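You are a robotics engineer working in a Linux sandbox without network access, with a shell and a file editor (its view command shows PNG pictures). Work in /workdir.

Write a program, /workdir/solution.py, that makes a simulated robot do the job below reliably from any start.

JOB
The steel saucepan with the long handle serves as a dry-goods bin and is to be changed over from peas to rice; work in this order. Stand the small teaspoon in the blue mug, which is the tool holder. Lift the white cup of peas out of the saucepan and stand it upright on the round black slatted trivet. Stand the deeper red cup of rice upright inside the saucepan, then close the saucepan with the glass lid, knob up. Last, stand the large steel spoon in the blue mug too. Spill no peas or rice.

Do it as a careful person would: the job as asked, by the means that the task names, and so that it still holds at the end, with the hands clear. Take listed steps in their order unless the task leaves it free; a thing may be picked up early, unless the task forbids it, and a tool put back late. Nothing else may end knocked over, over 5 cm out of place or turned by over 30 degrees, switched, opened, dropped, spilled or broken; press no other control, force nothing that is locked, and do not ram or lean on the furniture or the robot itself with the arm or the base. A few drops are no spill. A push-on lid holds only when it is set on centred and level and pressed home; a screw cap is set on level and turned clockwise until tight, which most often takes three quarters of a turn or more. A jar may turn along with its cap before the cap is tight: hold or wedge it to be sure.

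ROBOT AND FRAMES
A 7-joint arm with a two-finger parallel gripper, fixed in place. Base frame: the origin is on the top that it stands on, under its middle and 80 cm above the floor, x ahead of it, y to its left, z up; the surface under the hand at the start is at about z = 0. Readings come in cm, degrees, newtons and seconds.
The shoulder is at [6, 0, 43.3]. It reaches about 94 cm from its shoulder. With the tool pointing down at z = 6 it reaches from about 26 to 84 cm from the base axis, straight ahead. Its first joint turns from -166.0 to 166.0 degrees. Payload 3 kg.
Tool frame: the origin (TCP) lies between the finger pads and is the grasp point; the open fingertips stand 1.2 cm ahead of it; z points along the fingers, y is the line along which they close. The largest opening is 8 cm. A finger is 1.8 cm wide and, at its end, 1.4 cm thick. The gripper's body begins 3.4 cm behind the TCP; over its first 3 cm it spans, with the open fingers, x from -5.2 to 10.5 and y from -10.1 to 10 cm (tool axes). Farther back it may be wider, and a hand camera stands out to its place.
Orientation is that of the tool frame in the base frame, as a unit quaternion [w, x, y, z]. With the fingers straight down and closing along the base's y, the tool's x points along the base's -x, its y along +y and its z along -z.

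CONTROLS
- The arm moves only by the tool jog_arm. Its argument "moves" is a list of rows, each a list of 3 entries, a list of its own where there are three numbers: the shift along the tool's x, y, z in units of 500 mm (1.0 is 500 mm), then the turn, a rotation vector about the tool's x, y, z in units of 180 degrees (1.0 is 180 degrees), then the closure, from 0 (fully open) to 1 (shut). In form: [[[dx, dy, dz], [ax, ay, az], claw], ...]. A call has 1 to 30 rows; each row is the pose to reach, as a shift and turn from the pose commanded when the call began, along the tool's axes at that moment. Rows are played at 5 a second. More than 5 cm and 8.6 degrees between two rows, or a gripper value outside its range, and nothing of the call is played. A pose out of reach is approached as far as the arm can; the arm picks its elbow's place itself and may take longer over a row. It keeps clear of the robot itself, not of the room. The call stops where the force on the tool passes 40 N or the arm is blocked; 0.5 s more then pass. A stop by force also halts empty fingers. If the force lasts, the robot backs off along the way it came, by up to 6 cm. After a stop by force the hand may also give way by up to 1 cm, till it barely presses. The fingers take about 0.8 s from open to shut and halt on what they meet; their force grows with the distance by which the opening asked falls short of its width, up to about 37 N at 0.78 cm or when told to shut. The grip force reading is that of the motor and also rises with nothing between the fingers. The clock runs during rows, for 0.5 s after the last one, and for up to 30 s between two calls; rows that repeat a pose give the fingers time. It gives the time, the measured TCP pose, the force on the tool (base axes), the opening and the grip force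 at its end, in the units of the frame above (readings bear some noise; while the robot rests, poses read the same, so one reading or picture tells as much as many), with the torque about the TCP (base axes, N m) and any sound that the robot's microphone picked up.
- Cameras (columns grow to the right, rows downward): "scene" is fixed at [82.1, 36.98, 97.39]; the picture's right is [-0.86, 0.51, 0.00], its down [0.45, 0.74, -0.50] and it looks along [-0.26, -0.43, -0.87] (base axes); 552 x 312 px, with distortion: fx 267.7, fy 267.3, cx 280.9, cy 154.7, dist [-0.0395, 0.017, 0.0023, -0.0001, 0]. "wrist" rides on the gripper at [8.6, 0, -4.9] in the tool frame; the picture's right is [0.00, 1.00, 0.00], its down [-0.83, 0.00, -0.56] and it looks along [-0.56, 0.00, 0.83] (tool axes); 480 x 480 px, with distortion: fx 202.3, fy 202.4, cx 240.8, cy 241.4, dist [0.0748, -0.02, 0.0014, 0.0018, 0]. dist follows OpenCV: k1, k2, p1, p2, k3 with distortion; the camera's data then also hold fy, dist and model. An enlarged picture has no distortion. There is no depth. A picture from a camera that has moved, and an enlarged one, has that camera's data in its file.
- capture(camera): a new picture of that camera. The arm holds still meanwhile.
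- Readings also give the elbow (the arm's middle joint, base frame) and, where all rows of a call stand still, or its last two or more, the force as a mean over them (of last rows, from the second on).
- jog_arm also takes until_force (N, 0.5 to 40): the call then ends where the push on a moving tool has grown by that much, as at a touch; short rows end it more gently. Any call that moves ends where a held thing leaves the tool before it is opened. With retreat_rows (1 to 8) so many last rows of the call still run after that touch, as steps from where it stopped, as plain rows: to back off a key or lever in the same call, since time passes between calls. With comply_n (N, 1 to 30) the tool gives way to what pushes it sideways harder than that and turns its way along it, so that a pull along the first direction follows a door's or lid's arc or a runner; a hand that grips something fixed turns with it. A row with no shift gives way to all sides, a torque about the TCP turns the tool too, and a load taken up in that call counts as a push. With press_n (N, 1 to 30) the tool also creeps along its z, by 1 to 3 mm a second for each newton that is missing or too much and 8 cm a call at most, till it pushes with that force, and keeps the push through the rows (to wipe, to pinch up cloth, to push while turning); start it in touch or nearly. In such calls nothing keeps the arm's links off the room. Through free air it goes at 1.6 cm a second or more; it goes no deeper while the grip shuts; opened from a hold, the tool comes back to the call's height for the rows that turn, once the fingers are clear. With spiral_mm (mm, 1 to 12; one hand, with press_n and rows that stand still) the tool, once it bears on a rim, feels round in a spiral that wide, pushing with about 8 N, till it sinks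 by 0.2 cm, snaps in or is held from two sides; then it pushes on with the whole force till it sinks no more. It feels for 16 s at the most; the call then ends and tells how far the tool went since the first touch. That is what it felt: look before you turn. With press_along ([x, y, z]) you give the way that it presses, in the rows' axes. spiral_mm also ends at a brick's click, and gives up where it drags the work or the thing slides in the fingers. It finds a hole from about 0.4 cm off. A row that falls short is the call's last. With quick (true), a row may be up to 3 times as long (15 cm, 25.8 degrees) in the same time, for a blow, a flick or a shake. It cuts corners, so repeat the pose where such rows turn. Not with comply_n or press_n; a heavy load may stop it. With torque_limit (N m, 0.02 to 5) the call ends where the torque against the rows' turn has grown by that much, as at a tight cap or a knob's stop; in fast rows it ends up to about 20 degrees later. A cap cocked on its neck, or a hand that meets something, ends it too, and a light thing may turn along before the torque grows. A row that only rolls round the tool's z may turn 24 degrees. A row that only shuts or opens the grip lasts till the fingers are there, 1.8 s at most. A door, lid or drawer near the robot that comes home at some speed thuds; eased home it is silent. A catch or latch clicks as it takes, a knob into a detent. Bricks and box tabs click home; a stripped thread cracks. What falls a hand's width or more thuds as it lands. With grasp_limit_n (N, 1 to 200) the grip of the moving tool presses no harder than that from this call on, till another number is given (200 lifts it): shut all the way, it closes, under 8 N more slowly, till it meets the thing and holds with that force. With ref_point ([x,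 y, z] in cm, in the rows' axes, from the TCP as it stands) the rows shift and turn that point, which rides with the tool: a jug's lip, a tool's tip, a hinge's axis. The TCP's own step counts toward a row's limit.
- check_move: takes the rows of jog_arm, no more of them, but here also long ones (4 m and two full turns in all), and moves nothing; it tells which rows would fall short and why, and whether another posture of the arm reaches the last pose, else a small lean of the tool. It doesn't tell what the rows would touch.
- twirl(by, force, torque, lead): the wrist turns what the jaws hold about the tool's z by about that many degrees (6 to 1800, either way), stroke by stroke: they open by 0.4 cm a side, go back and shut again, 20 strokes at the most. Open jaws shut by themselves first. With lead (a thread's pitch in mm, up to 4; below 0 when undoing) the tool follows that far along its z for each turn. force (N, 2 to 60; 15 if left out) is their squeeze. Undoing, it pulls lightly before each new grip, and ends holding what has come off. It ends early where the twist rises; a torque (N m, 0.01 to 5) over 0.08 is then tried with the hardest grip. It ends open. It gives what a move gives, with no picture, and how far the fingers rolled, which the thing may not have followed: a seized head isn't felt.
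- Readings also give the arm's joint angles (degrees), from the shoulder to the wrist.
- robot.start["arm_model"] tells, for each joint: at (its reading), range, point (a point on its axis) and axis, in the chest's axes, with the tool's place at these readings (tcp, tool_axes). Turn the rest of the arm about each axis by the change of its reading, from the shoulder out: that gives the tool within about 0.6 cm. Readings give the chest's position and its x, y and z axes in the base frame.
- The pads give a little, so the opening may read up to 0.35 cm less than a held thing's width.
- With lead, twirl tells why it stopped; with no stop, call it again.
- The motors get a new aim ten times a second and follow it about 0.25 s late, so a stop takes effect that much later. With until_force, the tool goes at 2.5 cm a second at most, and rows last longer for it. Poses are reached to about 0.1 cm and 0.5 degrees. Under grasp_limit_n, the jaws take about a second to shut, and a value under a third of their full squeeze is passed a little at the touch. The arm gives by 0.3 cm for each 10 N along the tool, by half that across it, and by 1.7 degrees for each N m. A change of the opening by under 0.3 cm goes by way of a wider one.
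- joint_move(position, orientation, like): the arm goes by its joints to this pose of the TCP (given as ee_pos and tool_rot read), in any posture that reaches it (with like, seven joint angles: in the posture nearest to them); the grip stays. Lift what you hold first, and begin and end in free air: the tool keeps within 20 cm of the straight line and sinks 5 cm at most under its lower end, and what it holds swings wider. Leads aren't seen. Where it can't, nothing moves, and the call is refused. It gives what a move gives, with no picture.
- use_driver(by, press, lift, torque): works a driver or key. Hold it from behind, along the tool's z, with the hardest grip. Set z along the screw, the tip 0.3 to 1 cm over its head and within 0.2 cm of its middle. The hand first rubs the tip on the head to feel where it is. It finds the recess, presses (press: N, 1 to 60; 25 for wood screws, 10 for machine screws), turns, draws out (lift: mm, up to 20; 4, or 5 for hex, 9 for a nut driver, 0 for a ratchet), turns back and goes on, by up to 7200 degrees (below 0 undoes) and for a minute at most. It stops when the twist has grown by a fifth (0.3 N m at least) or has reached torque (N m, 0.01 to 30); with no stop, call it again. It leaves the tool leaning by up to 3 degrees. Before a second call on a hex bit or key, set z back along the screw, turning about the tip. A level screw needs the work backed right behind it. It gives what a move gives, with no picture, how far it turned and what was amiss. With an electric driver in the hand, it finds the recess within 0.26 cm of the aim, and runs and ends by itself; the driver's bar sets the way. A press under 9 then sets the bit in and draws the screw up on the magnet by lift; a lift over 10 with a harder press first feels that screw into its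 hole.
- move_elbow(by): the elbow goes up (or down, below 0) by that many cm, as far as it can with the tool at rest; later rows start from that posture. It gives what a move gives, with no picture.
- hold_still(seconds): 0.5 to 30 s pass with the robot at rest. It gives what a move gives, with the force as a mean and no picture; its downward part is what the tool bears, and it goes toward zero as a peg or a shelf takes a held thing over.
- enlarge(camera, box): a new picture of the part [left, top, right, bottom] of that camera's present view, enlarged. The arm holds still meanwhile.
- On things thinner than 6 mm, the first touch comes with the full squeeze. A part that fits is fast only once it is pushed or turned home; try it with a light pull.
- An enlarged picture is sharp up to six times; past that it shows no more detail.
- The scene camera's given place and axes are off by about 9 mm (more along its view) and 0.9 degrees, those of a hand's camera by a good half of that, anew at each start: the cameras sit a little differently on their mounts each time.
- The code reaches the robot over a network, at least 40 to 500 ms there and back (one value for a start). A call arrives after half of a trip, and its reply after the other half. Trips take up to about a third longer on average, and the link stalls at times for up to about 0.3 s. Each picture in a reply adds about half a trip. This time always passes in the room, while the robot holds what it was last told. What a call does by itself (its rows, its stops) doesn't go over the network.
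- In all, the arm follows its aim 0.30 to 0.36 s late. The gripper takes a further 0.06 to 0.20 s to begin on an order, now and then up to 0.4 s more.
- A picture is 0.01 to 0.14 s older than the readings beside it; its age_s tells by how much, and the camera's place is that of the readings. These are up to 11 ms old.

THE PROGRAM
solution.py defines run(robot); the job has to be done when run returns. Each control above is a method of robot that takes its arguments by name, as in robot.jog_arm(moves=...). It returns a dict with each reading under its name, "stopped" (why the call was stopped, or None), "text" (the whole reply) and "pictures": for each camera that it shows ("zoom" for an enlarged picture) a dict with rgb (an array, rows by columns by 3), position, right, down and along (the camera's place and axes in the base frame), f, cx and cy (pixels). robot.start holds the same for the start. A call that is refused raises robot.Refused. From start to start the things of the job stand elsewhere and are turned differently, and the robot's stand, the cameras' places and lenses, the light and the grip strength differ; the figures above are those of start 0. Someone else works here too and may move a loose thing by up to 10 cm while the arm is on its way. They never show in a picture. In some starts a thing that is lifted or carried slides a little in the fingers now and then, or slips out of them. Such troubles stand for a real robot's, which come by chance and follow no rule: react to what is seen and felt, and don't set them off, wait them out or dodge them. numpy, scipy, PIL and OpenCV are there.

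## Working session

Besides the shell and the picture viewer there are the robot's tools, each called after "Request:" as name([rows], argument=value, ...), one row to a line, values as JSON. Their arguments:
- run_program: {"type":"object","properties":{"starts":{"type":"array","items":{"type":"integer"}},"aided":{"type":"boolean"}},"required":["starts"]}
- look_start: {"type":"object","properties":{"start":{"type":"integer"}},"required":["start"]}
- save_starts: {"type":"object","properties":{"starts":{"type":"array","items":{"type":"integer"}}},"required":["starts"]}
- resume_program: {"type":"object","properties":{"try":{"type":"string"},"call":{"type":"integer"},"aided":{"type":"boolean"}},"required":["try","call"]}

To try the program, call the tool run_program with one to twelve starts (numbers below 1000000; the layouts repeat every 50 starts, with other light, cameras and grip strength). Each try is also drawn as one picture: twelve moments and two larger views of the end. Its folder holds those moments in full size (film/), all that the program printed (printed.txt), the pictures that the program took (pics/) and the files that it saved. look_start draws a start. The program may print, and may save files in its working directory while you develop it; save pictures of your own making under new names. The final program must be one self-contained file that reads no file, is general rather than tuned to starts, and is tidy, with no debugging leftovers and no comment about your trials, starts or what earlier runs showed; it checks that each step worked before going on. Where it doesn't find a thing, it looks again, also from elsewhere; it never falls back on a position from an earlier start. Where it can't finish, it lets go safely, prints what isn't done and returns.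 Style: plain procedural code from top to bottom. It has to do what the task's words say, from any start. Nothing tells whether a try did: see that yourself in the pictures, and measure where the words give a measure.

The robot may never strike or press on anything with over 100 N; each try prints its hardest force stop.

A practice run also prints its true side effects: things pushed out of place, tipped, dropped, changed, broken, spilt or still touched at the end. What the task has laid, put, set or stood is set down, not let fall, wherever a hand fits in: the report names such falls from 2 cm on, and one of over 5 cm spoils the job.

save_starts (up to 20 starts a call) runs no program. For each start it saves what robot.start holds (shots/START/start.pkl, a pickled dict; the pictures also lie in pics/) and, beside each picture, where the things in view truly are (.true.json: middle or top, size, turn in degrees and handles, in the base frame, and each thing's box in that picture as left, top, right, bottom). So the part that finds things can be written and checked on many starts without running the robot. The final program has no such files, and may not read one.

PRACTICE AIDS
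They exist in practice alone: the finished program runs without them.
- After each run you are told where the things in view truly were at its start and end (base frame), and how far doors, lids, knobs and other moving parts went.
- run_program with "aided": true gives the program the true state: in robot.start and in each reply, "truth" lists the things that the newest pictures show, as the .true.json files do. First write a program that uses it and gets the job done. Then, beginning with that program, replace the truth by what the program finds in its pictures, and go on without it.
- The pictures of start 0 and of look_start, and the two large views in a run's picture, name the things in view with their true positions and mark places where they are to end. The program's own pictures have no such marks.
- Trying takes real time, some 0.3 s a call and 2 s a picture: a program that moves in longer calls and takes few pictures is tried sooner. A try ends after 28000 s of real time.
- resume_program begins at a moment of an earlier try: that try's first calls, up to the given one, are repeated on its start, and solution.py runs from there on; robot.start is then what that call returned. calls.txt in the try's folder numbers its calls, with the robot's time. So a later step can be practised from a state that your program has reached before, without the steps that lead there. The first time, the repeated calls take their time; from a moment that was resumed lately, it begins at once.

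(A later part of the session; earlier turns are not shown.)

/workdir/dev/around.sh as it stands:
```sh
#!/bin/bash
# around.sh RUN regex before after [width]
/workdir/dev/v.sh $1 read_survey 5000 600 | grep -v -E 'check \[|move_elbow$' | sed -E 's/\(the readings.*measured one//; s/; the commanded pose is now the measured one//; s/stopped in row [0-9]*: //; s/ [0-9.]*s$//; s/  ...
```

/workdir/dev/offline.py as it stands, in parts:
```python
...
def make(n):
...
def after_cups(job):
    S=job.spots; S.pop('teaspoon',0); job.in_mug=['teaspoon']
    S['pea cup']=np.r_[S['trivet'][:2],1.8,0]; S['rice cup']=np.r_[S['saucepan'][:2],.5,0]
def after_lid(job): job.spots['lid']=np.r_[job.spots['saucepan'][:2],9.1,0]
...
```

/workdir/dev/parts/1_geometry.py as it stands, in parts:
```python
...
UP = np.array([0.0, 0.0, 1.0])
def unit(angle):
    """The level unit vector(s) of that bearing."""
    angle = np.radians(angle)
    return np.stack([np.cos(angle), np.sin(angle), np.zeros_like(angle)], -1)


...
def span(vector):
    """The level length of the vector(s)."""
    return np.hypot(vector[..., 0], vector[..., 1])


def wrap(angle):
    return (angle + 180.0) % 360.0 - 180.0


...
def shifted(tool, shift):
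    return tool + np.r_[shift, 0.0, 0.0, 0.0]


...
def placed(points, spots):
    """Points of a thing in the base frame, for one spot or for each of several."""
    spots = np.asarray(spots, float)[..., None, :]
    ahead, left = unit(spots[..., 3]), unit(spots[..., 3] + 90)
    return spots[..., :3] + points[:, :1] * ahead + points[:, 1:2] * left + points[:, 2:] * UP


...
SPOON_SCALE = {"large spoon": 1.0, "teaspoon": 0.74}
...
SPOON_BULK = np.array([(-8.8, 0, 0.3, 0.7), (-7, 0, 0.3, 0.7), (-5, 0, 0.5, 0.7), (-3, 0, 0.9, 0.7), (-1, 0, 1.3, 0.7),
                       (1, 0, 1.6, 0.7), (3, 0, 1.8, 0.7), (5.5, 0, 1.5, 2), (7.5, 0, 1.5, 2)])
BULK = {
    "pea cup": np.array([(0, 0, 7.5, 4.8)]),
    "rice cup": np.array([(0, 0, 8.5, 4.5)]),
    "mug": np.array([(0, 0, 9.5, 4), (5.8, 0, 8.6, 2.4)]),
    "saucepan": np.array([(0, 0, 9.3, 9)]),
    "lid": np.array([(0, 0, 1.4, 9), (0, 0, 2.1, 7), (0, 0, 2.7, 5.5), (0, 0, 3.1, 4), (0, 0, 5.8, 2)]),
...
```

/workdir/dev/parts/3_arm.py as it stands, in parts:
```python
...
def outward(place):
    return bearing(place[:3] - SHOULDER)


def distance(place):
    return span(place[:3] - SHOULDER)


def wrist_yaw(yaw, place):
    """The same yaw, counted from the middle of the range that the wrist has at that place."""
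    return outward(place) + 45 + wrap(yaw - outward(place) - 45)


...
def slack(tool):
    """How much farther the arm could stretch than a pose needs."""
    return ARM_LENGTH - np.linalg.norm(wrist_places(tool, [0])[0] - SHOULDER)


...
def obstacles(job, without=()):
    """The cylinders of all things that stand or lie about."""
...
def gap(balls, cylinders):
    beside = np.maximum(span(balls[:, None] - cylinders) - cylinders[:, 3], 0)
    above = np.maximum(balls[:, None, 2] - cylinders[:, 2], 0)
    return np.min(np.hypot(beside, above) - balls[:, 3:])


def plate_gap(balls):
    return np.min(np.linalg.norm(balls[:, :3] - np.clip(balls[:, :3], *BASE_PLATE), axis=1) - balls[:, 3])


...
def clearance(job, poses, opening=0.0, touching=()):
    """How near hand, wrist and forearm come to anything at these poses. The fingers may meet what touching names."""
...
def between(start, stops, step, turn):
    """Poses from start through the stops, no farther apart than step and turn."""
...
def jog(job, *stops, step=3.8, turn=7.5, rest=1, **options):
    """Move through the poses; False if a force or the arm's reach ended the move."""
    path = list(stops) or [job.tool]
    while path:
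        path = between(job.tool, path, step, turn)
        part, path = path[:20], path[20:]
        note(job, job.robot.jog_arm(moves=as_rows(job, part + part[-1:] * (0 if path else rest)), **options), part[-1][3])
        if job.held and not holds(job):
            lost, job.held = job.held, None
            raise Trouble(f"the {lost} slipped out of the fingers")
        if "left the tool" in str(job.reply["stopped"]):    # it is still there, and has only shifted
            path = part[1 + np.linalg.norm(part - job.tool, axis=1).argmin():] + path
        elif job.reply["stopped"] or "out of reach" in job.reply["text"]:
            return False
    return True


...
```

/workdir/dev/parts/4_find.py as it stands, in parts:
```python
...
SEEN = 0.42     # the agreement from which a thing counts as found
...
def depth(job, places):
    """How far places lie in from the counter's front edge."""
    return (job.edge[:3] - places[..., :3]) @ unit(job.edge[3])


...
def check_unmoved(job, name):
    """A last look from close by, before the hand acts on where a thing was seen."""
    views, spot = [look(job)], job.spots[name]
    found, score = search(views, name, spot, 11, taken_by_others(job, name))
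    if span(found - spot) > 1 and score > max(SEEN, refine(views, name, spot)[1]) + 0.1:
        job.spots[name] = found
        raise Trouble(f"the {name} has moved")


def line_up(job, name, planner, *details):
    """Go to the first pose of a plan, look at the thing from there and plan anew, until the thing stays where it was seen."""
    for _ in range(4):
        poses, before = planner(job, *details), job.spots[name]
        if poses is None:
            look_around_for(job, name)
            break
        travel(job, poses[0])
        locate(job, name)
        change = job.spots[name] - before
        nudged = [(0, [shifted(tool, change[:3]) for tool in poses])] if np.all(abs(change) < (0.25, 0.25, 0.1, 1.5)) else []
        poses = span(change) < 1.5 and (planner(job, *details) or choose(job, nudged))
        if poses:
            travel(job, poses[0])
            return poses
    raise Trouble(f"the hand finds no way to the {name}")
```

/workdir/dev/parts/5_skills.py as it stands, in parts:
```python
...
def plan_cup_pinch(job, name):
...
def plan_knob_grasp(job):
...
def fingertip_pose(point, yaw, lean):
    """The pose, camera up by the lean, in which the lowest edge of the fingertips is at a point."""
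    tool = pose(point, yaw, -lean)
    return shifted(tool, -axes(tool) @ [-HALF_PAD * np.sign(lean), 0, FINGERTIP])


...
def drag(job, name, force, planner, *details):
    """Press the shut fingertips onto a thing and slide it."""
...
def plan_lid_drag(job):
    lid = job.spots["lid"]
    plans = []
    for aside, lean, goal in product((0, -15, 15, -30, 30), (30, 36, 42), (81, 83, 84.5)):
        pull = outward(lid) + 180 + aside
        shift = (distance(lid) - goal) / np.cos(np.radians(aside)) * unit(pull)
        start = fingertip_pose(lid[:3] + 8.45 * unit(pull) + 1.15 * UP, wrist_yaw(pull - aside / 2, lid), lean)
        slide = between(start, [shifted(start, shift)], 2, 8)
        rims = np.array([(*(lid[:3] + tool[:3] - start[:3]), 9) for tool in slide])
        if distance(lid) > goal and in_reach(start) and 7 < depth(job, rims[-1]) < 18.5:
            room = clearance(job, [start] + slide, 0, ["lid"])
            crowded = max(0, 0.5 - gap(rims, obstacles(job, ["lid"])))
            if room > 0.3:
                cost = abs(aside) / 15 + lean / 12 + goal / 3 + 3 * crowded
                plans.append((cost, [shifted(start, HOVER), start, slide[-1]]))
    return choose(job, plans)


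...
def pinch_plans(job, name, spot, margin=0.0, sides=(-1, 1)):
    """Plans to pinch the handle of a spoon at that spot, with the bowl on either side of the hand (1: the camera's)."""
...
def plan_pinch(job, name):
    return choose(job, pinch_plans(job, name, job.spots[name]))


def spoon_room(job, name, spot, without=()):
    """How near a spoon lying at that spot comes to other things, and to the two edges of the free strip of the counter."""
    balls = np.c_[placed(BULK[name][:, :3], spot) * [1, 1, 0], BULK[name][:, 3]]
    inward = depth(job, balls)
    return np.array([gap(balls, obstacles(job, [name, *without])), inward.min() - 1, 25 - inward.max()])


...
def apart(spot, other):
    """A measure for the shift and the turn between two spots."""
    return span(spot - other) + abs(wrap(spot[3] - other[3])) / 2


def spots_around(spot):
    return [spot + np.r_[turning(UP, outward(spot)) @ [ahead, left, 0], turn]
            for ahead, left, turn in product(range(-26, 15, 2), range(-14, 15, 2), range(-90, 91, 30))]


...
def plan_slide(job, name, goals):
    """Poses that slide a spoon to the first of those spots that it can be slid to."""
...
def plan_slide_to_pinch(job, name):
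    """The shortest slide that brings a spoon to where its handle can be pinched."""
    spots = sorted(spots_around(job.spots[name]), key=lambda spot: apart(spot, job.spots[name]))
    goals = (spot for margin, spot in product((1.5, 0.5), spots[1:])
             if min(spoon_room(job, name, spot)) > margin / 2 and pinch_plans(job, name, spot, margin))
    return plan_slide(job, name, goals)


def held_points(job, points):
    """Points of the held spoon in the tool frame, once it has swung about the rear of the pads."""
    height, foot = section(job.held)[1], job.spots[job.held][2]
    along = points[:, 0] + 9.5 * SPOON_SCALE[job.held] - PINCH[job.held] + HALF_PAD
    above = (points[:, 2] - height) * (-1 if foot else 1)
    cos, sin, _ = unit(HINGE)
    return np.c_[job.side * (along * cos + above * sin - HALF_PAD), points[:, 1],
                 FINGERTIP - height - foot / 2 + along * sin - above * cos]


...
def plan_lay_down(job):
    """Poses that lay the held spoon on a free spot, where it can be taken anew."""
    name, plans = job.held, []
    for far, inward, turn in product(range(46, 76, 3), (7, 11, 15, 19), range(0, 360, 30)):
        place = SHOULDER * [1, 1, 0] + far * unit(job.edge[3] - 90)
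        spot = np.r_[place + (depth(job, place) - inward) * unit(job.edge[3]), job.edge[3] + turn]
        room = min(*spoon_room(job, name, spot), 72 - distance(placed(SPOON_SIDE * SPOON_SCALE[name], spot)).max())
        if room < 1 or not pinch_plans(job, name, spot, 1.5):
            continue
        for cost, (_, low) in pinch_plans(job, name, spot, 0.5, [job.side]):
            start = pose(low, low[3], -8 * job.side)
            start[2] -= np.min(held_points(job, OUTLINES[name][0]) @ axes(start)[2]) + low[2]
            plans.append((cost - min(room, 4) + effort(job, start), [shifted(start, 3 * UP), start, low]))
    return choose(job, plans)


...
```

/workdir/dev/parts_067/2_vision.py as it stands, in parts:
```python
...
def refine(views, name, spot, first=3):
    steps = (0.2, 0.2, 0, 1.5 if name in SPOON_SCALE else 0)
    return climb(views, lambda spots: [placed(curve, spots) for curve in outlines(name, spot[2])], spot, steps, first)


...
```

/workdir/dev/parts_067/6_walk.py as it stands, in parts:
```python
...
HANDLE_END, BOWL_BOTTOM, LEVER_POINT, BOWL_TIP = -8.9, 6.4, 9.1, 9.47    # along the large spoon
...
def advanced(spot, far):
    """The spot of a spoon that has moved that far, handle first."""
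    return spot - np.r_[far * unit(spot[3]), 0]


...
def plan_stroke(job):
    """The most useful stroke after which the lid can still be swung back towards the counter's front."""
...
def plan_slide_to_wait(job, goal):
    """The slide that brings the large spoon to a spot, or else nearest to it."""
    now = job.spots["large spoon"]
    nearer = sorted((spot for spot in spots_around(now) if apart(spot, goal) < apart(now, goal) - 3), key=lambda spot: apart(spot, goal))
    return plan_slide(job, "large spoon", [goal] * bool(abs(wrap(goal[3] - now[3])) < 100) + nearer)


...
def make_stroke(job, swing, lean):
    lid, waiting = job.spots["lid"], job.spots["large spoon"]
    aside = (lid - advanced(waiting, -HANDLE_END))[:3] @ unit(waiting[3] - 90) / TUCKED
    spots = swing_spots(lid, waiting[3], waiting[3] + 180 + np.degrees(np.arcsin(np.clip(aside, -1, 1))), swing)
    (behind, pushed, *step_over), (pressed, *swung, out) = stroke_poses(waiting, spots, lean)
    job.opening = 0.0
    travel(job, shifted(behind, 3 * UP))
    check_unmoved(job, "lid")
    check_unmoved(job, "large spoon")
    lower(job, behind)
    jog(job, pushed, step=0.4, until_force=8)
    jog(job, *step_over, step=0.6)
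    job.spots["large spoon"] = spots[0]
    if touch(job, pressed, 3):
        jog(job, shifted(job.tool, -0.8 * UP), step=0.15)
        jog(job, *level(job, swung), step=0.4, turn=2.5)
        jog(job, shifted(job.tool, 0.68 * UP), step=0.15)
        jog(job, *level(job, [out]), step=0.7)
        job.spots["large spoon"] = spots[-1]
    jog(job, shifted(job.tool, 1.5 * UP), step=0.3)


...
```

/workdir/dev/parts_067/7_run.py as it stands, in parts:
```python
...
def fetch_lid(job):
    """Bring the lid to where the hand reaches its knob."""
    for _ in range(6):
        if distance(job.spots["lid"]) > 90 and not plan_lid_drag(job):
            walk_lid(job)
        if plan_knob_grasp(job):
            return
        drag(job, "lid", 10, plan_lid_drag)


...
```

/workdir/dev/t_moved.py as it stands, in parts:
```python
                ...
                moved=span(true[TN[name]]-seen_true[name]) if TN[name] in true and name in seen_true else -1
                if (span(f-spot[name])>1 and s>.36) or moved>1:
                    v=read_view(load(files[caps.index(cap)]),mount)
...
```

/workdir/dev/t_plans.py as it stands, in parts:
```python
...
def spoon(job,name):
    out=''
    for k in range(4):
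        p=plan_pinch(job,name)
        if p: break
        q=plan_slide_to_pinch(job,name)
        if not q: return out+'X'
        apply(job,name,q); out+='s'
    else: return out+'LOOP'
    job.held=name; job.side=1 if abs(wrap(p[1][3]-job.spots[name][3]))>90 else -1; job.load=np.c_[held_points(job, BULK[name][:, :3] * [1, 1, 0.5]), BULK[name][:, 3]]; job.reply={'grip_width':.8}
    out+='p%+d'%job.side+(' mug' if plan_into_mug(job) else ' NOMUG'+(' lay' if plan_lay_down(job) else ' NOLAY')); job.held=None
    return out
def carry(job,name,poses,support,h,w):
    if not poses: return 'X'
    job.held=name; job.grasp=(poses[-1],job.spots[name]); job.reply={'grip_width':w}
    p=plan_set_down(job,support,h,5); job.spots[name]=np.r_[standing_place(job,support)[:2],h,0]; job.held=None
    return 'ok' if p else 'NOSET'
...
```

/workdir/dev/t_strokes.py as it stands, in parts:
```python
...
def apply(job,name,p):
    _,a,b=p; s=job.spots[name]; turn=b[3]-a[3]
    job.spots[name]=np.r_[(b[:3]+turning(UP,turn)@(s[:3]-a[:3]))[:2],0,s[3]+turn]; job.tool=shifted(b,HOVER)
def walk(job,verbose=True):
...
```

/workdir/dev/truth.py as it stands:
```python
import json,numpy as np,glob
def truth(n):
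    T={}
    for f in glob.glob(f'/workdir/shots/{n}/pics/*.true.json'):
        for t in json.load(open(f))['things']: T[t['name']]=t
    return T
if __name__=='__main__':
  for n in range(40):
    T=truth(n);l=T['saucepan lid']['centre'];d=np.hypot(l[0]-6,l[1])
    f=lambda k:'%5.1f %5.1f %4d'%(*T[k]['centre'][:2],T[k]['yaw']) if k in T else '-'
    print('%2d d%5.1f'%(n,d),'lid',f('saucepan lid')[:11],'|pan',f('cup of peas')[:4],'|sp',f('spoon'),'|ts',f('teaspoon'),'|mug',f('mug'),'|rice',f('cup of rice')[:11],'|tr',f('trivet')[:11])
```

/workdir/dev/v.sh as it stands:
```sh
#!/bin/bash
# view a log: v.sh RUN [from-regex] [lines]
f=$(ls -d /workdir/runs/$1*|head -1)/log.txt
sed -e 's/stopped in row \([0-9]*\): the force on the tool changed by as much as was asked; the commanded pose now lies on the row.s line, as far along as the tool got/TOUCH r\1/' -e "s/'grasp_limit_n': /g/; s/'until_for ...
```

```bash
cd /workdir/dev; sed -e 's/if (span(f-spot\[name\])>1 and s>.36) or moved>1:/if s<.45 or span(f-spot[name])>1:/' t_moved.py > /tmp/tm.py; cp /tmp/tm.py t_moved2.py; python3 t_moved2.py '0[56]' | awk '{for(i=1;i<=NF;i++) if($i=="old") o=$(i+1); if (o<0.26) print}' | sort -k3,3 | head -70
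```

```text
051_start27 503 large spoon lower<take_spoon off 9.3 new 0.53 old 0.05 truly 9.3
066_start33 375 large spoon travel<make_stroke off 5.8 new 0.57 old 0.08 truly 5.9
066_start33 386 large spoon lower<drag off 0.3 new 0.32 old 0.24 truly 0.0
068_start25 129 large spoon travel<make_stroke off 9.8 new 0.47 old 0.13 truly 9.9
055_start8 115 lid lower<drag off 7.9 new 0.58 old 0.02 truly 8.0
066_start33 224 lid travel<make_stroke off 12.1 new 0.05 old 0.00 truly 0.0
066_start33 258 lid travel<make_stroke off 11.6 new 0.05 old 0.00 truly 0.0
066_start33 292 lid travel<make_stroke off 10.8 new 0.05 old 0.00 truly 0.0
066_start33 340 lid travel<make_stroke off 11.9 new 0.05 old 0.00 truly 0.0
066_start33 374 lid travel<make_stroke off 11.3 new 0.04 old 0.00 truly 0.0
066_start33 398 lid travel<make_stroke off 10.8 new 0.03 old 0.00 truly 0.0
066_start33 428 lid travel<make_stroke off 11.8 new 0.03 old 0.00 truly 0.0
066_start33 476 lid travel<make_stroke off 11.8 new 0.04 old 0.00 truly 0.0
066_start33 510 lid travel<make_stroke off 11.6 new 0.04 old 0.00 truly 0.0
066_start33 544 lid travel<make_stroke off 13.0 new 0.07 old 0.00 truly 0.0
066_start33 609 lid travel<make_stroke off 11.2 new 0.03 old 0.00 truly 0.0
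066_start33 643 lid travel<make_stroke off 13.2 new 0.08 old 0.00 truly 0.0
066_start33 677 lid travel<make_stroke off 11.4 new 0.05 old 0.00 truly 0.0
066_start33 711 lid travel<make_stroke off 12.2 new 0.07 old 0.00 truly 0.0
066_start33 745 lid travel<make_stroke off 10.5 new 0.04 old 0.00 truly 0.0
066_start36 368 lid travel<make_stroke off 11.5 new 0.05 old 0.00 truly 0.0
066_start36 402 lid travel<make_stroke off 12.5 new 0.07 old 0.00 truly 0.0
066_start36 436 lid travel<make_stroke off 11.4 new 0.05 old 0.00 truly 0.0
066_start36 470 lid travel<make_stroke off 11.8 new 0.05 old 0.00 truly 0.0
066_start36 504 lid travel<make_stroke off 11.7 new 0.06 old 0.00 truly 0.0
066_start36 538 lid travel<make_stroke off 11.7 new 0.04 old 0.00 truly 0.0
066_start5 258 lid travel<make_stroke off 10.9 new 0.03 old 0.00 truly 0.0
066_start5 292 lid travel<make_stroke off 11.6 new 0.05 old 0.00 truly 0.0
066_start5 326 lid travel<make_stroke off 12.0 new 0.05 old 0.00 truly 0.0
066_start5 360 lid travel<make_stroke off 11.4 new 0.04 old 0.00 truly 0.0
066_start5 394 lid travel<make_stroke off 11.3 new 0.05 old 0.00 truly 0.0
066_start5 428 lid travel<make_stroke off 13.3 new 0.09 old 0.00 truly 0.0
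066_start5 462 lid travel<make_stroke off 10.9 new 0.04 old 0.00 truly 0.0
066_start5 510 lid travel<make_stroke off 12.6 new 0.07 old 0.00 truly 0.0
066_start5 544 lid travel<make_stroke off 11.5 new 0.04 old 0.00 truly 0.0
066_start5 578 lid travel<make_stroke off 10.7 new 0.04 old 0.00 truly 0.0
066_start5 612 lid travel<make_stroke off 12.5 new 0.07 old 0.00 truly 0.0
066_start5 646 lid travel<make_stroke off 11.9 new 0.06 old 0.00 truly 0.0
066_start5 680 lid travel<make_stroke off 11.3 new 0.04 old 0.00 truly 0.0
066_start5 714 lid travel<make_stroke off 11.4 new 0.04 old 0.00 truly 0.0
068_start25 128 lid travel<make_stroke off 10.8 new 0.02 old 0.00 truly 0.0
068_start25 162 lid travel<make_stroke off 12.7 new 0.03 old 0.00 truly 0.0
068_start25 197 lid travel<make_stroke off 14.4 new 0.08 old 0.00 truly 0.0
068_start25 232 lid travel<make_stroke off 12.5 new 0.06 old 0.00 truly 0.0
068_start25 267 lid travel<make_stroke off 14.6 new 0.08 old 0.00 truly 0.0
068_start25 301 lid travel<make_stroke off 12.8 new 0.05 old 0.00 truly 0.0
068_start25 349 lid travel<make_stroke off 13.9 new 0.07 old 0.00 truly 0.0
068_start25 383 lid travel<make_stroke off 13.0 new 0.05 old 0.00 truly 0.0
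068_start25 417 lid travel<make_stroke off 14.6 new 0.08 old 0.00 truly 0.0
068_start25 451 lid travel<make_stroke off 12.5 new 0.06 old 0.00 truly 0.0
068_start25 485 lid travel<make_stroke off 14.9 new 0.08 old 0.00 truly 0.0
068_start33 154 lid travel<make_stroke off 12.3 new 0.06 old 0.00 truly 0.0
068_start33 188 lid travel<make_stroke off 11.3 new 0.04 old 0.00 truly 0.0
068_start33 222 lid travel<make_stroke off 11.2 new 0.04 old 0.00 truly 0.0
068_start33 256 lid travel<make_stroke off 11.7 new 0.04 old 0.00 truly 0.0
068_start33 290 lid travel<make_stroke off 11.7 new 0.03 old 0.00 truly 0.0
068_start33 324 lid travel<make_stroke off 11.6 new 0.04 old 0.00 truly 0.0
068_start33 358 lid travel<make_stroke off 10.9 new 0.04 old 0.00 truly 0.0
068_start33 392 lid travel<make_stroke off 12.8 new 0.08 old 0.00 truly 0.0
068_start33 426 lid travel<make_stroke off 11.3 new 0.03 old 0.00 truly 0.0
068_start33 460 lid travel<make_stroke off 12.6 new 0.07 old 0.00 truly 0.0
068_start33 494 lid travel<make_stroke off 11.7 new 0.04 old 0.00 truly 0.0
068_start33 528 lid travel<make_stroke off 11.9 new 0.05 old 0.00 truly 0.0
068_start36 163 lid travel<make_stroke off 11.5 new 0.05 old 0.00 truly 0.0
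068_start36 197 lid travel<make_stroke off 12.2 new 0.07 old 0.00 truly 0.0
068_start36 231 lid travel<make_stroke off 11.7 new 0.04 old 0.00 truly 0.0
068_start36 265 lid travel<make_stroke off 11.3 new 0.05 old 0.00 truly 0.0
068_start36 299 lid travel<make_stroke off 11.6 new 0.05 old 0.00 truly 0.0
068_start36 333 lid travel<make_stroke off 11.9 new 0.04 old 0.00 truly 0.0
068_start9 125 lid lower<take off 5.7 new 0.45 old 0.05 truly 5.7
```

```bash
cd /workdir/dev; python3 t_moved2.py '0[56]' | grep -v 'lid travel' | awk '{for(i=1;i<=NF;i++) if($i=="old") o=$(i+1); if (o<0.26) print}' | sort -k3,3 | head -50
```

```text
051_start27 503 large spoon lower<take_spoon off 9.3 new 0.53 old 0.05 truly 9.3
066_start33 375 large spoon travel<make_stroke off 5.8 new 0.57 old 0.08 truly 5.9
066_start33 386 large spoon lower<drag off 0.3 new 0.32 old 0.24 truly 0.0
068_start25 129 large spoon travel<make_stroke off 9.8 new 0.47 old 0.13 truly 9.9
055_start8 115 lid lower<drag off 7.9 new 0.58 old 0.02 truly 8.0
068_start9 125 lid lower<take off 5.7 new 0.45 old 0.05 truly 5.7
050_start23 232 saucepan lower<set_down off 0.3 new 0.31 old 0.25 truly 0.0
050_start4 367 saucepan lower<set_down off 0.6 new 0.28 old 0.25 truly 0.0
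050_start6 142 saucepan lower<set_down off 0.4 new 0.3 old 0.24 truly 0.0
051_start14 526 saucepan lower<set_down off 0.5 new 0.28 old 0.20 truly 0.0
055_start10 163 saucepan lower<set_down off 0.6 new 0.27 old 0.20 truly 0.0
055_start7 269 saucepan lower<set_down off 0.5 new 0.3 old 0.25 truly 0.0
055_start8 259 saucepan lower<set_down off 0.5 new 0.3 old 0.25 truly 0.0
056_start11 161 saucepan lower<set_down off 1.7 new 0.29 old 0.19 truly 0.0
056_start13 140 saucepan lower<set_down off 2.2 new 0.27 old 0.22 truly 0.0
056_start15 627 saucepan lower<set_down off 1.1 new 0.28 old 0.25 truly 0.0
056_start17 144 saucepan lower<set_down off 0.5 new 0.33 old 0.24 truly 0.0
056_start22 255 saucepan lower<set_down off 0.4 new 0.28 old 0.21 truly 0.0
056_start24 131 saucepan lower<set_down off 1.9 new 0.32 old 0.25 truly 0.0
056_start25 277 saucepan lower<set_down off 0.4 new 0.25 old 0.20 truly 0.0
058_start18 279 saucepan lower<set_down off 0.5 new 0.27 old 0.23 truly 0.0
058_start25 275 saucepan lower<set_down off 0.4 new 0.29 old 0.23 truly 0.0
066_start29 142 saucepan lower<set_down off 0.4 new 0.29 old 0.24 truly 0.0
066_start30 224 saucepan lower<set_down off 0.3 new 0.27 old 0.23 truly 0.0
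066_start34 145 saucepan lower<set_down off 0.3 new 0.32 old 0.25 truly 0.0
066_start38 160 saucepan lower<set_down off 0.4 new 0.28 old 0.23 truly 0.0
068_start21 174 saucepan lower<set_down off 0.6 new 0.3 old 0.25 truly 0.0
068_start9 174 saucepan lower<set_down off 0.5 new 0.28 old 0.23 truly 0.0
050_start4 27 teaspoon lower<take_spoon off 10.0 new 0.42 old 0.11 truly 9.7
056_start15 24 teaspoon lower<drag off 7.4 new 0.53 old 0.08 truly 7.4
056_start15 476 teaspoon lower<take_spoon off 10.7 new 0.28 old 0.24 truly 0.1
056_start15 521 teaspoon lower<take_spoon off 13.8 new 0.34 old 0.24 truly 0.1
061_start32 59 teaspoon lower<take_spoon off 4.8 new 0.15 old 0.20 truly 0.1
061_start5 26 teaspoon lower<drag off 8.4 new 0.72 old 0.14 truly 8.3
063_start27 24 teaspoon lower<drag off 12.3 new 0.29 old 0.06 truly 8.3
066_start33 53 teaspoon lower<take_spoon off 13.2 new 0.38 old 0.25 truly 0.0
066_start36 25 teaspoon lower<take_spoon off 7.6 new 0.35 old 0.09 truly 7.8
066_start38 26 teaspoon lower<take_spoon off 9.7 new 0.65 old 0.12 truly 9.7
066_start39 27 teaspoon lower<take_spoon off 9.7 new 0.35 old 0.11 truly 9.6
067_start36 25 teaspoon lower<take_spoon off 9.7 new 0.65 old 0.09 truly 9.6
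```

```bash
cd /workdir; cat > /tmp/e.py <<'E'
import sys; sys.path.insert(0,'dev'); from ed import *
sub(F,'''    if span(found - spot) > 1 and score > max(SEEN, refine(views, name, spot)[1]) + 0.1:
        job.spots[name] = found
''','''    if span(found - spot) > 1 and score > refine(views, name, spot)[1] + 0.18:
        job.spots[name] = found if score > SEEN else spot
''')
sub(W,'''    check_unmoved(job, "lid")
''','')
sub(A,'the {lost} slipped out of the fingers','the fingers have lost the {lost}')
E
python3 /tmp/e.py
python3 - <<'E'
import sys; sys.path.insert(0,'dev')
from offline import *
print('n panx | rel to pan (x, depth): trivet, rice, mug(yaw), lid, tsp(yaw), spoon(yaw)')
for n in range(40):
    j=make(n); S=j.spots; r=unit(j.edge[3]-90); p=S['saucepan'][:3]
    f=lambda k:'%4.0f %4.1f'%((S[k][:3]-p)@r,depth(j,S[k]))
    y=lambda k:'(%4.0f)'%wrap(S[k][3]-j.edge[3]+90)
    print('%2d %3.0f %4.1f|'%(n,p@r,depth(j,np.zeros(3))),f('trivet'),'|',f('rice cup'),'|',f('mug'),y('mug'),'|',f('lid'),'|',f('teaspoon'),y('teaspoon'),'|',f('large spoon'),y('large spoon'))
E
```

```text
n panx | rel to pan (x, depth): trivet, rice, mug(yaw), lid, tsp(yaw), spoon(yaw)
 0  67 13.9|  -38 11.0 |  -18 37.2 |   18 34.2 (-116) |   24  8.8 |    3 19.9 (  -3) |   -2  6.9 ( 106)
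 1  57 13.9|  -28 13.6 |  -16 44.5 |   18 34.8 ( -90) |   34 13.5 |   19  9.7 ( -95) |    2  9.4 ( 143)
 2  77 13.9|  -31  8.7 |  -17 34.7 |   15 31.9 ( -86) |   42 14.3 |    8 12.0 (   6) |    3 20.4 (   2)
 3  62 13.9|  -36 11.7 |  -18 25.1 |   18 34.8 ( -90) |   34 11.9 |   12 10.9 (-180) |   -1 11.8 ( -75)
 4  67 13.9|  -33 13.8 |  -16 26.9 |   18 34.8 ( -90) |   39 10.9 |    4  4.2 ( -37) |   -9  8.8 (  73)
 5  67 13.9|  -33 21.6 |  -18 40.2 |   18 34.8 ( -90) |   48 11.0 |   17  8.9 (  88) |    3 14.0 (-180)
 6  57 13.9|  -30 13.2 |  -15 32.0 |   19 31.5 ( -87) |   41 13.0 |    4  5.3 (  43) |    9 19.2 (  -5)
 7  62 13.9|  -35  6.5 |  -17 34.4 |   16 33.0 (-103) |   40 13.5 |    8  4.5 (-149) |    3 14.0 (-180)
 8  57 13.9|  -27 12.4 |  -16 40.2 |   16 31.3 ( -73) |   36 12.9 |   16 15.3 (  92) |   -6 15.3 ( -21)
 9  57 13.9|  -17 10.9 |  -18 32.2 |   18 34.8 ( -90) |   32 12.2 |   12  8.0 (  62) |   -2 11.0 (  78)
10  52 13.9|  -25 12.5 |  -18 34.5 |   16 37.7 (  93) |   47  8.7 |   30 14.2 (-116) |    8 18.7 (  11)
11  47 13.9|  -17 10.9 |  -16 26.9 |   18 34.8 ( -90) |   40  9.2 |   19 14.9 ( -92) |    3 13.9 (-180)
12  67 13.9|  -40  8.8 |  -18 35.3 |   18 34.8 ( -90) |   42  9.4 |   12 10.9 (-180) |    9 18.9 (  -2)
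13  57 13.9|  -31 11.4 |  -15 47.5 |   18 34.8 ( -90) |   40  9.8 |   22  8.2 (  79) |   -0 10.5 ( -50)
14  77 13.9|  -37 11.5 |  -18 35.7 |   15 37.1 ( -92) |   37 10.5 |    5 13.9 ( -79) |   -8  9.7 (-125)
15  47 13.9|  -20  7.9 |  -18 37.7 |   17 35.2 (  83) |   38 10.8 |    8 13.7 (  -4) |   10  4.9 (  -7)
16  62 13.9|  -20 10.9 |  -16 30.2 |   18 34.8 ( -90) |   32 12.8 |    4  9.0 ( -11) |    9 17.5 ( -12)
17  47 13.9|  -21  8.6 |  -16 38.7 |   16 30.3 ( -93) |   38 12.3 |   10  2.0 (   9) |    3 14.0 (-180)
18  67 13.9|  -38  9.1 |  -16 26.9 |   18 34.8 ( -90) |   38  9.0 |   12  5.2 (-167) |    3 16.5 ( -21)
19  67 13.9|  -36 11.9 |  -16 33.5 |   18 37.1 (  94) |   42  9.8 |   13 17.4 ( -10) |   -2  9.1 ( 105)
20  57 13.9|  -25  8.0 |  -16 40.7 |   18 34.8 ( -90) |   33 14.5 |   16 14.7 (  86) |   -2  9.0 (  42)
21  57 13.9|  -22 10.2 |  -17 30.0 |   16 32.3 (  98) |   37 10.2 |   12 10.9 (-180) |    7  4.0 ( 176)
22  62 13.9|  -37  8.5 |  -16 39.9 |   18 34.8 ( -90) |   46 12.0 |    3  4.2 (-142) |   20 18.2 ( 163)
23  57 13.9|  -28  8.2 |  -16 26.9 |   16 35.7 (  80) |   36 12.2 |   20 10.5 (  91) |   -4  9.8 (  48)
24  47 13.9|  -23  8.9 |  -17 45.2 |   17 37.7 (  97) |   42 10.0 |    9  6.5 ( 176) |    4 16.4 (  24)
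25  57 13.9|  -21  8.6 |  -16 26.9 |   18 35.9 (-179) |   51 13.5 |   27 21.6 (  16) |    1 11.5 (  95)
26  57 13.9|  -31 10.5 |  -18 37.0 |   14 38.3 (  91) |   35 15.2 |   -6  5.8 (  10) |   15 11.4 (  74)
27  77 13.9|  -38 11.8 |  -15 28.2 |   15 33.1 (   3) |   40 10.7 |   10  8.1 ( 171) |    3 14.0 (-180)
28  77 13.9|  -34 21.0 |  -16 44.7 |   14 26.4 (  85) |   39 12.0 |   12 10.9 (-180) |    3 14.0 (-180)
29  57 13.9|  -25  8.8 |  -16 26.9 |   18 31.8 (  87) |   39 12.7 |   18  9.2 (  91) |   -1  8.8 ( -98)
30  47 13.9|  -22  9.4 |  -17 32.0 |   18 36.7 (-180) |   46 13.2 |   28  9.5 ( -30) |    6 18.2 ( -15)
31  67 13.9|  -34 12.4 |  -18 30.8 |   18 34.8 ( -90) |   46  9.5 |   12 10.9 (-180) |    1 17.5 (   7)
32  57 13.9|  -21  9.8 |  -16 30.1 |   18 28.3 (-109) |   53  8.6 |   25 10.5 (   1) |   -3  9.3 ( -89)
33  62 13.9|  -31 10.0 |  -16 26.9 |   16 31.9 ( -71) |   51 11.8 |    1 10.5 (   7) |    6 19.2 (   2)
34  62 13.9|  -35  9.0 |  -16 25.4 |   18 34.8 ( -90) |   35 11.9 |   12  8.7 (  85) |   -1  8.1 (  95)
35  57 13.9|  -30  9.7 |  -16 34.2 |   17 31.4 ( -82) |   41 13.4 |    0  6.2 ( 157) |    3 14.0 (-180)
36  67 13.9|  -40 12.3 |  -17 38.2 |   18 34.8 ( -90) |   36 11.0 |    9  4.0 (-158) |  -11 11.6 (-119)
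37  77 13.9|  -27  9.0 |  -16 26.9 |   16 27.0 (  68) |   40 13.8 |    5  3.7 ( -18) |    3 14.0 (-180)
38  57 13.9|  -31 19.0 |  -18 43.8 |   15 35.3 (  -3) |   37  8.8 |   16  6.7 (  98) |   -2  6.2 (  25)
39  62 13.9|  -36 14.5 |  -17 35.5 |   17 36.1 ( -84) |   30 10.8 |    8  2.3 (   2) |   -9 11.0 ( -72)
```

```bash
cd /workdir; cat > dev/fuzz.py <<'E'
import sys,time; sys.path.insert(0,'/workdir/dev')
from offline import *
from t_strokes import walk, apply
exec(open('/workdir/dev/t_plans.py').read().split('for n in map')[0].split('from t_strokes import walk, apply')[1])
REL=[]
for n in range(40):
    j=make(n); r=unit(j.edge[3]-90); p=j.spots['saucepan'][:3]
    REL.append((p@r,{k:((s[:3]-p)@r,depth(j,s),wrap(s[3]-j.edge[3]+90)) for k,s in j.spots.items()}))
def balls(k,s): return np.c_[placed(BULK[k][:,:3],s)*[1,1,0],BULK[k][:,3]]
def synth(seed):
    g=np.random.default_rng(seed); job=make(1); px=REL[g.integers(40)][0]
    job.spots={'saucepan':np.array([px,-19.,0,0]),'pea cup':np.array([px,-19,.5,0])}; job.edge=np.array([px,13.85,0,90.])
    mover=g.choice(['teaspoon','teaspoon','large spoon','lid','mug','trivet','rice cup','','',''])
    for k in ('mug','rice cup','trivet','lid','large spoon','teaspoon'):
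        while True:
            x,d,y=REL[g.integers(40)][1][k]
            s=np.array([px+x,13.85-d,0,y])+g.normal(size=4)*([.7,1,0,8] if k in('mug','rice cup') else [2,1.5,0,15])
            if k==mover: s[:3]+=g.uniform(4,10)*unit(np.float64(g.uniform(0,360)))
            b=balls(k,s); dd=depth(job,b)
            if gap(b,obstacles(job))<.5 or (dd-b[:,3]).min()<-.5 or plate_gap(b)<-2 or distance(s)<19: continue
            if k=='lid' and (distance(s)>111 or depth(job,s)>15.5): continue
            if k in SPOON_SCALE and (distance(s)>(83 if k=='teaspoon' else 77) or dd.max()>25): continue
            if k=='mug' and (s[0]>px+19.5 or depth(job,s)>39): continue
            if k=='rice cup' and (s[0]<px-19.5 or depth(job,s)>48): continue
            job.spots[k]=s; break
    return job
def whole(job):
    o=[spoon(job,'teaspoon')]; job.spots.pop('teaspoon'); job.in_mug=['teaspoon']
    o.append(carry(job,'pea cup',plan_cup_pinch(job,'pea cup'),'trivet',1.8,.4)); o.append(carry(job,'rice cup',plan_cup_pinch(job,'rice cup'),'saucepan',.5,.4))
    s='%.0f '%distance(job.spots['lid'])
    for k in range(6):
        if distance(job.spots['lid'])>90 and not plan_lid_drag(job): ok,c,t=walk(job); s+='w%d%s '%(c,'' if ok else '('+t[-45:]+')')
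        if plan_knob_grasp(job): break
        p=plan_lid_drag(job)
        if not p: s+='NODRAG'; break
        job.spots['lid']=job.spots['lid']+np.r_[(p[2]-p[1])[:2],0,0]; gp=gap(np.array([[*job.spots['lid'][:3],9]]),obstacles(job,['lid'])); s+='d(%.1f%s) '%(gp,'' if gp>0 else 'HIT')
    o.append(s+carry(job,'lid',plan_knob_grasp(job),'saucepan',9.1,3.8) if 'NO' not in s else s); after_lid(job)
    o.append(spoon(job,'large spoon')); return ' | '.join(o)
if __name__=='__main__':
  for n in map(int,sys.argv[1:]):
    t=time.time()
    try: r=whole(synth(n))
    except Trouble as e: r='NO: %s'%e
    print(n,r,round(time.time()-t),flush=True)
E
export OMP_NUM_THREADS=1; (timeout 560 python3 dev/fuzz.py $(seq 0 2 299) > /tmp/f0.txt 2>&1 & timeout 560 python3 dev/fuzz.py $(seq 1 2 299) > /tmp/f1.txt 2>&1; wait); cat /tmp/f0.txt /tmp/f1.txt | wc -l; sort -n /tmp/f0.txt /tmp/f1.txt | grep -E 'X|NO|LOOP|HIT|Error|\([^0-9]'
```

```text
74
10 sp-1 mug | ok | ok | 110 w16( 12] s-15[86.8 10] s-28[86.9 6] X [92.6  7.5]) d(1.3) ok | p-1 mug 100
29 sp+1 NOMUG lay | ok | ok | 111 w17 ok | p-1 mug 38
35 p-1 mug | ok | ok | 89 d(-1.0HIT) ok | p+1 mug 1
56 X | ok | ok | 109 w13 ok | p-1 mug 32
57 sp-1 mug | ok | ok | 101 w8(.9 7] s+15[89.8 9] s-15[88.6 7] X [94.4  6.6]) d(0.4) ok | p-1 mug 32
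59 sp+1 mug | ok | ok | 99 w8(7 12] s-21[87.4 9] s-15[86.2 7] X [92.   6.5]) d(1.2) ok | p-1 mug 37
66 sp-1 mug | ok | ok | 109 w10(0 8] s+21[93.3 10] s-15[92.0 9] X [97.9  5.1]) NODRAG | sp-1 mug 48
```

```bash
cd /workdir; cat dev/plot.py | head -40; python3 - <<'E'
import sys; sys.path.insert(0,'dev')
from fuzz import *
for n in (29,56,66,35):
    j=synth(n); print(n,{k:(v[[0,1,3]].round(0).tolist(),round(float(distance(v)))) for k,v in j.spots.items() if k!='pea cup'})
j=synth(66); after_cups(j); print(walk(j))
E
```

```text
import cv2, numpy as np
def draw(M, job, poses=None, title=''):
    s=5; im=np.full((60*s,115*s,3),255,np.uint8)
    R=M['turning']([0,0,1.],90-job.edge[3])
    px=lambda p:(int(((R@np.r_[p[:2],0])[0]-12)*s),int((20-(R@np.r_[p[:2],0])[1])*s))
    for c in M['obstacles'](job): cv2.circle(im,px(c),max(1,int(c[3]*s)),(0,0,0),1)
    y=px(job.edge)[1]; cv2.line(im,(0,y),(999,y),(0,0,255),1)
    cv2.circle(im,px(np.array([6.,0])),int(77.5*s),(0,180,0),1)
    if poses:
        for p in poses[1:]:
            for b in M['carried'](M['HAND'],p)[:-3]: cv2.circle(im,px(b),1,(255,0,0),-1)
            cv2.circle(im,px(p),3,(255,0,255),-1)
    cv2.putText(im,title,(3,12),0,.45,(0,0,0),1); cv2.rectangle(im,(0,0),(115*s-1,60*s-1),(128,128,128),1)
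    return im
29 {'saucepan': ([77.0, -19.0, 0.0], 73), 'mug': ([93.0, -22.0, 78.0], 90), 'rice cup': ([61.0, -27.0, -5.0], 62), 'trivet': ([42.0, -10.0, 1.0], 38), 'lid': ([117.0, 3.0, 4.0], 111), 'large spoon': ([75.0, 4.0, 58.0], 69), 'teaspoon': ([86.0, 6.0, -171.0], 81)}
56 {'saucepan': ([77.0, -19.0, 0.0], 73), 'mug': ([95.0, -21.0, 95.0], 91), 'rice cup': ([60.0, -21.0, 1.0], 58), 'trivet': ([44.0, 5.0, -20.0], 39), 'lid': ([114.0, 3.0, 8.0], 109), 'large spoon': ([78.0, 2.0, -59.0], 72), 'teaspoon': ([88.0, 6.0, -162.0], 82)}
66 {'saucepan': ([77.0, -19.0, 0.0], 73), 'mug': ([93.0, -25.0, 81.0], 90), 'rice cup': ([62.0, -13.0, 2.0], 58), 'trivet': ([55.0, 4.0, 1.0], 49), 'lid': ([115.0, 4.0, 15.0], 109), 'large spoon': ([77.0, 2.0, 62.0], 71), 'teaspoon': ([89.0, -5.0, -42.0], 83)}
35 {'saucepan': ([67.0, -19.0, 0.0], 64), 'mug': ([84.0, -17.0, -71.0], 80), 'rice cup': ([50.0, -13.0, 3.0], 46), 'trivet': ([35.0, -1.0, 14.0], 29), 'lid': ([95.0, 3.0, -12.0], 89), 'large spoon': ([74.0, -2.0, -153.0], 68), 'teaspoon': ([76.0, 8.0, 190.0], 71)}
(False, 10, 'ss+28[106.9 13] s-21[105.9 10] s+28[103.4 14] s-28[102.2 10] s+28[99.7 13] s-28[98.5 9] s+21[96.5 12] s-28[95.0 8] s+21[93.3 10] s-15[92.0 9] X [97.9  5.1]')
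```

```bash
cd /workdir; cat > /tmp/e.py <<'E'
import sys; sys.path.insert(0,'dev'); from ed import *
sub(S,'''def held_points(job, points):''','''def plan_slide_aside(job, name):
    """The slide that takes the large spoon out of the way between the robot and another thing."""
    spot, way = job.spots["large spoon"], job.spots[name][:3] - 10 * unit(outward(job.spots[name]))
    spots = np.array([spot] + spots_around(spot))
    room = np.minimum(10, span(placed(SPOON_BULK[:, :3], spots) - way).min(1))
    order = np.argsort([apart(goal, spot) / 10 for goal in spots] - room)
    return plan_slide(job, "large spoon", spots[order[room[order] > room[0] + 2]])


def held_points(job, points):''')
sub(S,'''    for _ in range(4):
        if plan_pinch(job, name):
            break
        drag(job, name, 4, plan_slide_to_pinch, name)
''','''    for _ in range(5):
        if plan_pinch(job, name):
            break
        if name == "teaspoon" and not plan_slide_to_pinch(job, name):
            drag(job, "large spoon", 4, plan_slide_aside, name)
        else:
            drag(job, name, 4, plan_slide_to_pinch, name)
''')
sub(S,'if room < 1 or not pinch_plans(job, name, spot, 1.5):','if room < 1 or not pinch_plans(job, name, spot, 1.5, [-1]):')
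sub(R,'''        drag(job, "lid", 10, plan_lid_drag)
''','''        if distance(job.spots["lid"]) < 93 and not plan_lid_drag(job):
            drag(job, "large spoon", 4, plan_slide_aside, "lid")
        drag(job, "lid", 10, plan_lid_drag)
''')
sub('dev/t_plans.py',"        if not q: return out+'X'\n","""        if not q and name=='teaspoon':
            q=plan_slide_aside(job,name)
            if q: apply(job,'large spoon',q); out+='A'; continue
        if not q: return out+'X'
""")
sub('dev/fuzz.py',"""        p=plan_lid_drag(job)
""","""        p=plan_lid_drag(job)
        if not p and distance(job.spots['lid'])<93:
            q=plan_slide_aside(job,'lid')
            if q: apply(job,'large spoon',q); s+='A '; p=plan_lid_drag(job)
""")
E
python3 /tmp/e.py; export OMP_NUM_THREADS=1; (python3 dev/fuzz.py 29 56 & python3 dev/fuzz.py 66; wait)
```

```text
29 sp+1 NOMUG lay | ok | ok | 111 w17 ok | p-1 mug 39
66 sp-1 mug | ok | ok | 109 w10(0 8] s+21[93.3 10] s-15[92.0 9] X [97.9  5.1]) A NODRAG | sp+1 NOMUG lay 49
56 Asp-1 mug | ok | ok | 109 w13 ok | p-1 mug 28
```

```bash
cd /workdir; cat > /tmp/t.py <<'E'
import sys; sys.path.insert(0,'dev')
from fuzz import *
j=synth(66); after_cups(j); j.spots['lid']=np.array([97.9,5.1,0,0]); j.spots['large spoon']=np.array([76.,3,0,178])
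q=plan_slide_aside(j,'lid'); print(np.round(q,1)); apply(j,'large spoon',q); print(j.spots['large spoon'])
lid=j.spots['lid']
for aside, lean, goal in product((0, -15, 15, -30, 30), (30, 36, 42), (84.5,)):
    pull = outward(lid) + 180 + aside
    shift = (distance(lid) - goal) / np.cos(np.radians(aside)) * unit(pull)
    start = fingertip_pose(lid[:3] + 8.45 * unit(pull) + 1.15 * UP, wrist_yaw(pull - aside / 2, lid), lean)
    slide = between(start, [shifted(start, shift)], 2, 8)
    print(aside,lean,round(slack(start),2),round(depth(j,lid[:3]+shift),1),round(clearance(j,[start]+slide,0,['lid']),2))
E
python3 /tmp/t.py
```

```text
[[ 69.8   3.2  12.6 178.    0.    0. ]
 [ 69.8   3.2   2.6 178.    0.    0. ]
 [ 66.1  -2.9   2.6 178.    0.    0. ]]
[ 72.26057545  -3.16576873   0.         178.        ]
0 30 0.73 9.2 0.27
0 36 1.31 9.2 -2.23
0 42 1.55 9.2 -4.64
-15 30 0.38 7.2 0.82
-15 36 0.98 7.2 -1.66
-15 42 1.27 7.2 -4.01
15 30 0.38 11.2 -1.2
15 36 0.98 11.2 -1.2
15 42 1.27 11.2 -3.4
-30 30 -0.65 4.8 2.98
-30 36 -0.0 4.8 1.01
-30 42 0.39 4.8 -0.94
30 30 -0.65 13.5 -1.2
30 36 -0.0 13.5 -1.2
30 42 0.39 13.5 -1.26
```

```bash
cd /workdir; cat > /tmp/e.py <<'E'
import sys; sys.path.insert(0,'dev'); from ed import *
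sub(S,'product((0, -15, 15, -30, 30), (30, 36, 42), (81, 83, 84.5)):','product((0, -15, 15, -30, 30), (30, 26, 36, 42), (81, 83, 84.5, 88)):')
sub(S,'if distance(lid) > goal and in_reach','if distance(lid) > goal + 1 and in_reach')
sub(S,'cost = abs(aside) / 15 + lean / 12 + goal / 3','cost = abs(aside) / 15 + abs(lean - 31) / 12 + goal / 3')
E
python3 /tmp/e.py; export OMP_NUM_THREADS=1; (timeout 570 python3 dev/fuzz.py 66 $(seq 76 2 499) > /tmp/f0.txt 2>&1 & timeout 570 python3 dev/fuzz.py $(seq 75 2 499) > /tmp/f1.txt 2>&1; wait); cat /tmp/f0.txt /tmp/f1.txt | wc -l; sort -n /tmp/f0.txt /tmp/f1.txt | grep -E 'X|NO|LOOP|HIT|Error|\([^0-9]|A'
```

```text
47
66 sp-1 mug | ok | ok | 109 w10(0 8] s+21[93.3 10] s-15[92.0 9] X [97.9  5.1]) d(0.5) d(-1.3HIT) ok | sp-1 mug 47
81 sp-1 mug | ok | ok | 108 w0(SLIDE [90.  5.  0. 65.] [ 96.   2.   0. 157.]) NODRAG | sp-1 mug 6
82 sp-1 mug | ok | ok | 105 w9(2 12] s-21[91.1 9] s-15[89.9 8] X [95.7  6.1]) d(2.5) d(-0.3HIT) ok | sp-1 mug 38
85 Asp-1 mug | ok | ok | 106 w13 ok | p-1 mug 30
123 sp-1 mug | ok | ok | 96 w6( 9] s+21[87.2 12] s-15[86.2 10] X [92.1  3.9]) d(1.3) ok | sp-1 mug 36
```

```bash
cd /workdir; tail -n2 /tmp/f0.txt /tmp/f1.txt; cat > /tmp/t.py <<'E'
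import sys,signal; sys.path.insert(0,'dev')
from fuzz import *
j=synth(81); print({k:(v[[0,1,3]].round(0).tolist(),round(float(distance(v)))) for k,v in j.spots.items() if k!='pea cup'})
after_cups(j); p=plan_stroke(j); print(p); print(spoon_room(j,'large spoon',j.spots['large spoon']))
for i in range(6):
    q=plan_slide_to_wait(j,p[0]); print(q and np.round(q[1:],1).tolist())
    if not q: break
    apply(j,'large spoon',q); print(j.spots['large spoon'].round(1), apart(j.spots['large spoon'],p[0]))
E
timeout 100 python3 /tmp/t.py
```

```text
==> /tmp/f0.txt <==
88 p-1 mug | ok | ok | 86 d(7.2) ok | sp+1 mug 1
90 p-1 mug | ok | ok | 80 ok | p+1 mug 0

==> /tmp/f1.txt <==
147 sp-1 mug | ok | ok | 106 w12 ok | p-1 mug 25
149 sp-1 mug | ok | ok | 98 w8 ok | p-1 mug 20
{'saucepan': ([77.0, -19.0, 0.0], 73), 'mug': ([93.0, -12.0, -79.0], 88), 'rice cup': ([61.0, -32.0, 5.0], 64), 'trivet': ([44.0, -2.0, -7.0], 38), 'lid': ([114.0, 2.0, 21.0], 108), 'large spoon': ([81.0, -5.0, 5.0], 75), 'teaspoon': ([87.0, 1.0, 20.0], 81)}
[array([ 95.52803737,   1.89188406,   0.        , 157.32019746]), -28, 40]
[ 1.65953721 17.10273526  5.41244132]
[[74.7, -5.3, 1.8, 80.2, -45.0, 0.0], [86.9, -1.2, 1.8, 140.2, -45.0, 0.0]]
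[89.8  4.5  0.  65.2] 52.3333549976665
None
```

```bash
cd /workdir; cat > /tmp/e.py <<'E'
import sys; sys.path.insert(0,'dev'); from ed import *
fn(W,'plan_slide_to_wait','''
def plan_slide_to_wait(job, goal):
    """The slide that brings the large spoon to a spot, or else nearest to it with its bowl still within reach."""
    now = job.spots["large spoon"]
    nearer = [spot for spot in spots_around(now)
              if apart(spot, goal) < apart(now, goal) - 3 and distance(advanced(spot, -BOWL_BOTTOM)) < 81]
    nearer.sort(key=lambda spot: apart(spot, goal))
    return plan_slide(job, "large spoon", [goal] * bool(abs(wrap(goal[3] - now[3])) < 100) + nearer)
''')
E
python3 /tmp/e.py; timeout 100 python3 /tmp/t.py & cat > /tmp/t2.py <<'E'
import sys,faulthandler; sys.path.insert(0,'dev')
faulthandler.dump_traceback_later(40,exit=True)
from fuzz import *
j=synth(92); print({k:(v[[0,1,3]].round(0).tolist(),round(float(distance(v)))) for k,v in j.spots.items() if k!='pea cup'},flush=True)
print(whole(j))
E
python3 /tmp/t2.py; wait
```

```text
{'saucepan': ([77.0, -19.0, 0.0], 73), 'mug': ([93.0, -12.0, -79.0], 88), 'rice cup': ([61.0, -32.0, 5.0], 64), 'trivet': ([44.0, -2.0, -7.0], 38), 'lid': ([114.0, 2.0, 21.0], 108), 'large spoon': ([81.0, -5.0, 5.0], 75), 'teaspoon': ([87.0, 1.0, 20.0], 81)}
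[array([ 95.52803737,   1.89188406,   0.        , 157.32019746]), -28, 40]
[ 1.65953721 17.10273526  5.41244132]
[[74.7, -5.4, 1.8, 80.2, -40.0, 0.0], [78.9, -2.8, 1.8, 140.2, -40.0, 0.0]]
[81.7  3.   0.  65.2] 59.92035648653396
[[84.6, 8.3, 2.8, -54.8, 18.0, 0.0], [86.4, 8.3, 2.8, 35.2, 18.0, 0.0]]
[ 91.6   5.4   0.  155.2] 6.334581094354309
[[86.1, 8.0, 2.9, 155.2, -34.0, 0.0], [89.9, 4.3, 2.9, 157.3, -34.0, 0.0]]
[ 95.5   1.9   0.  157.3] 0.0
[[89.9, 4.3, 2.9, 157.3, -34.0, 0.0], [89.9, 4.3, 2.9, 157.3, -34.0, 0.0]]
[ 95.5   1.9   0.  157.3] 0.0
[[89.9, 4.3, 2.9, 157.3, -34.0, 0.0], [89.9, 4.3, 2.9, 157.3, -34.0, 0.0]]
[ 95.5   1.9   0.  157.3] 0.0
[[89.9, 4.3, 2.9, 157.3, -34.0, 0.0], [89.9, 4.3, 2.9, 157.3, -34.0, 0.0]]
[ 95.5   1.9   0.  157.3] 0.0Timeout (0:00:40)!
Thread 0x00007fe0c0ae6780 (most recent call first):
  <invalid frame>
```

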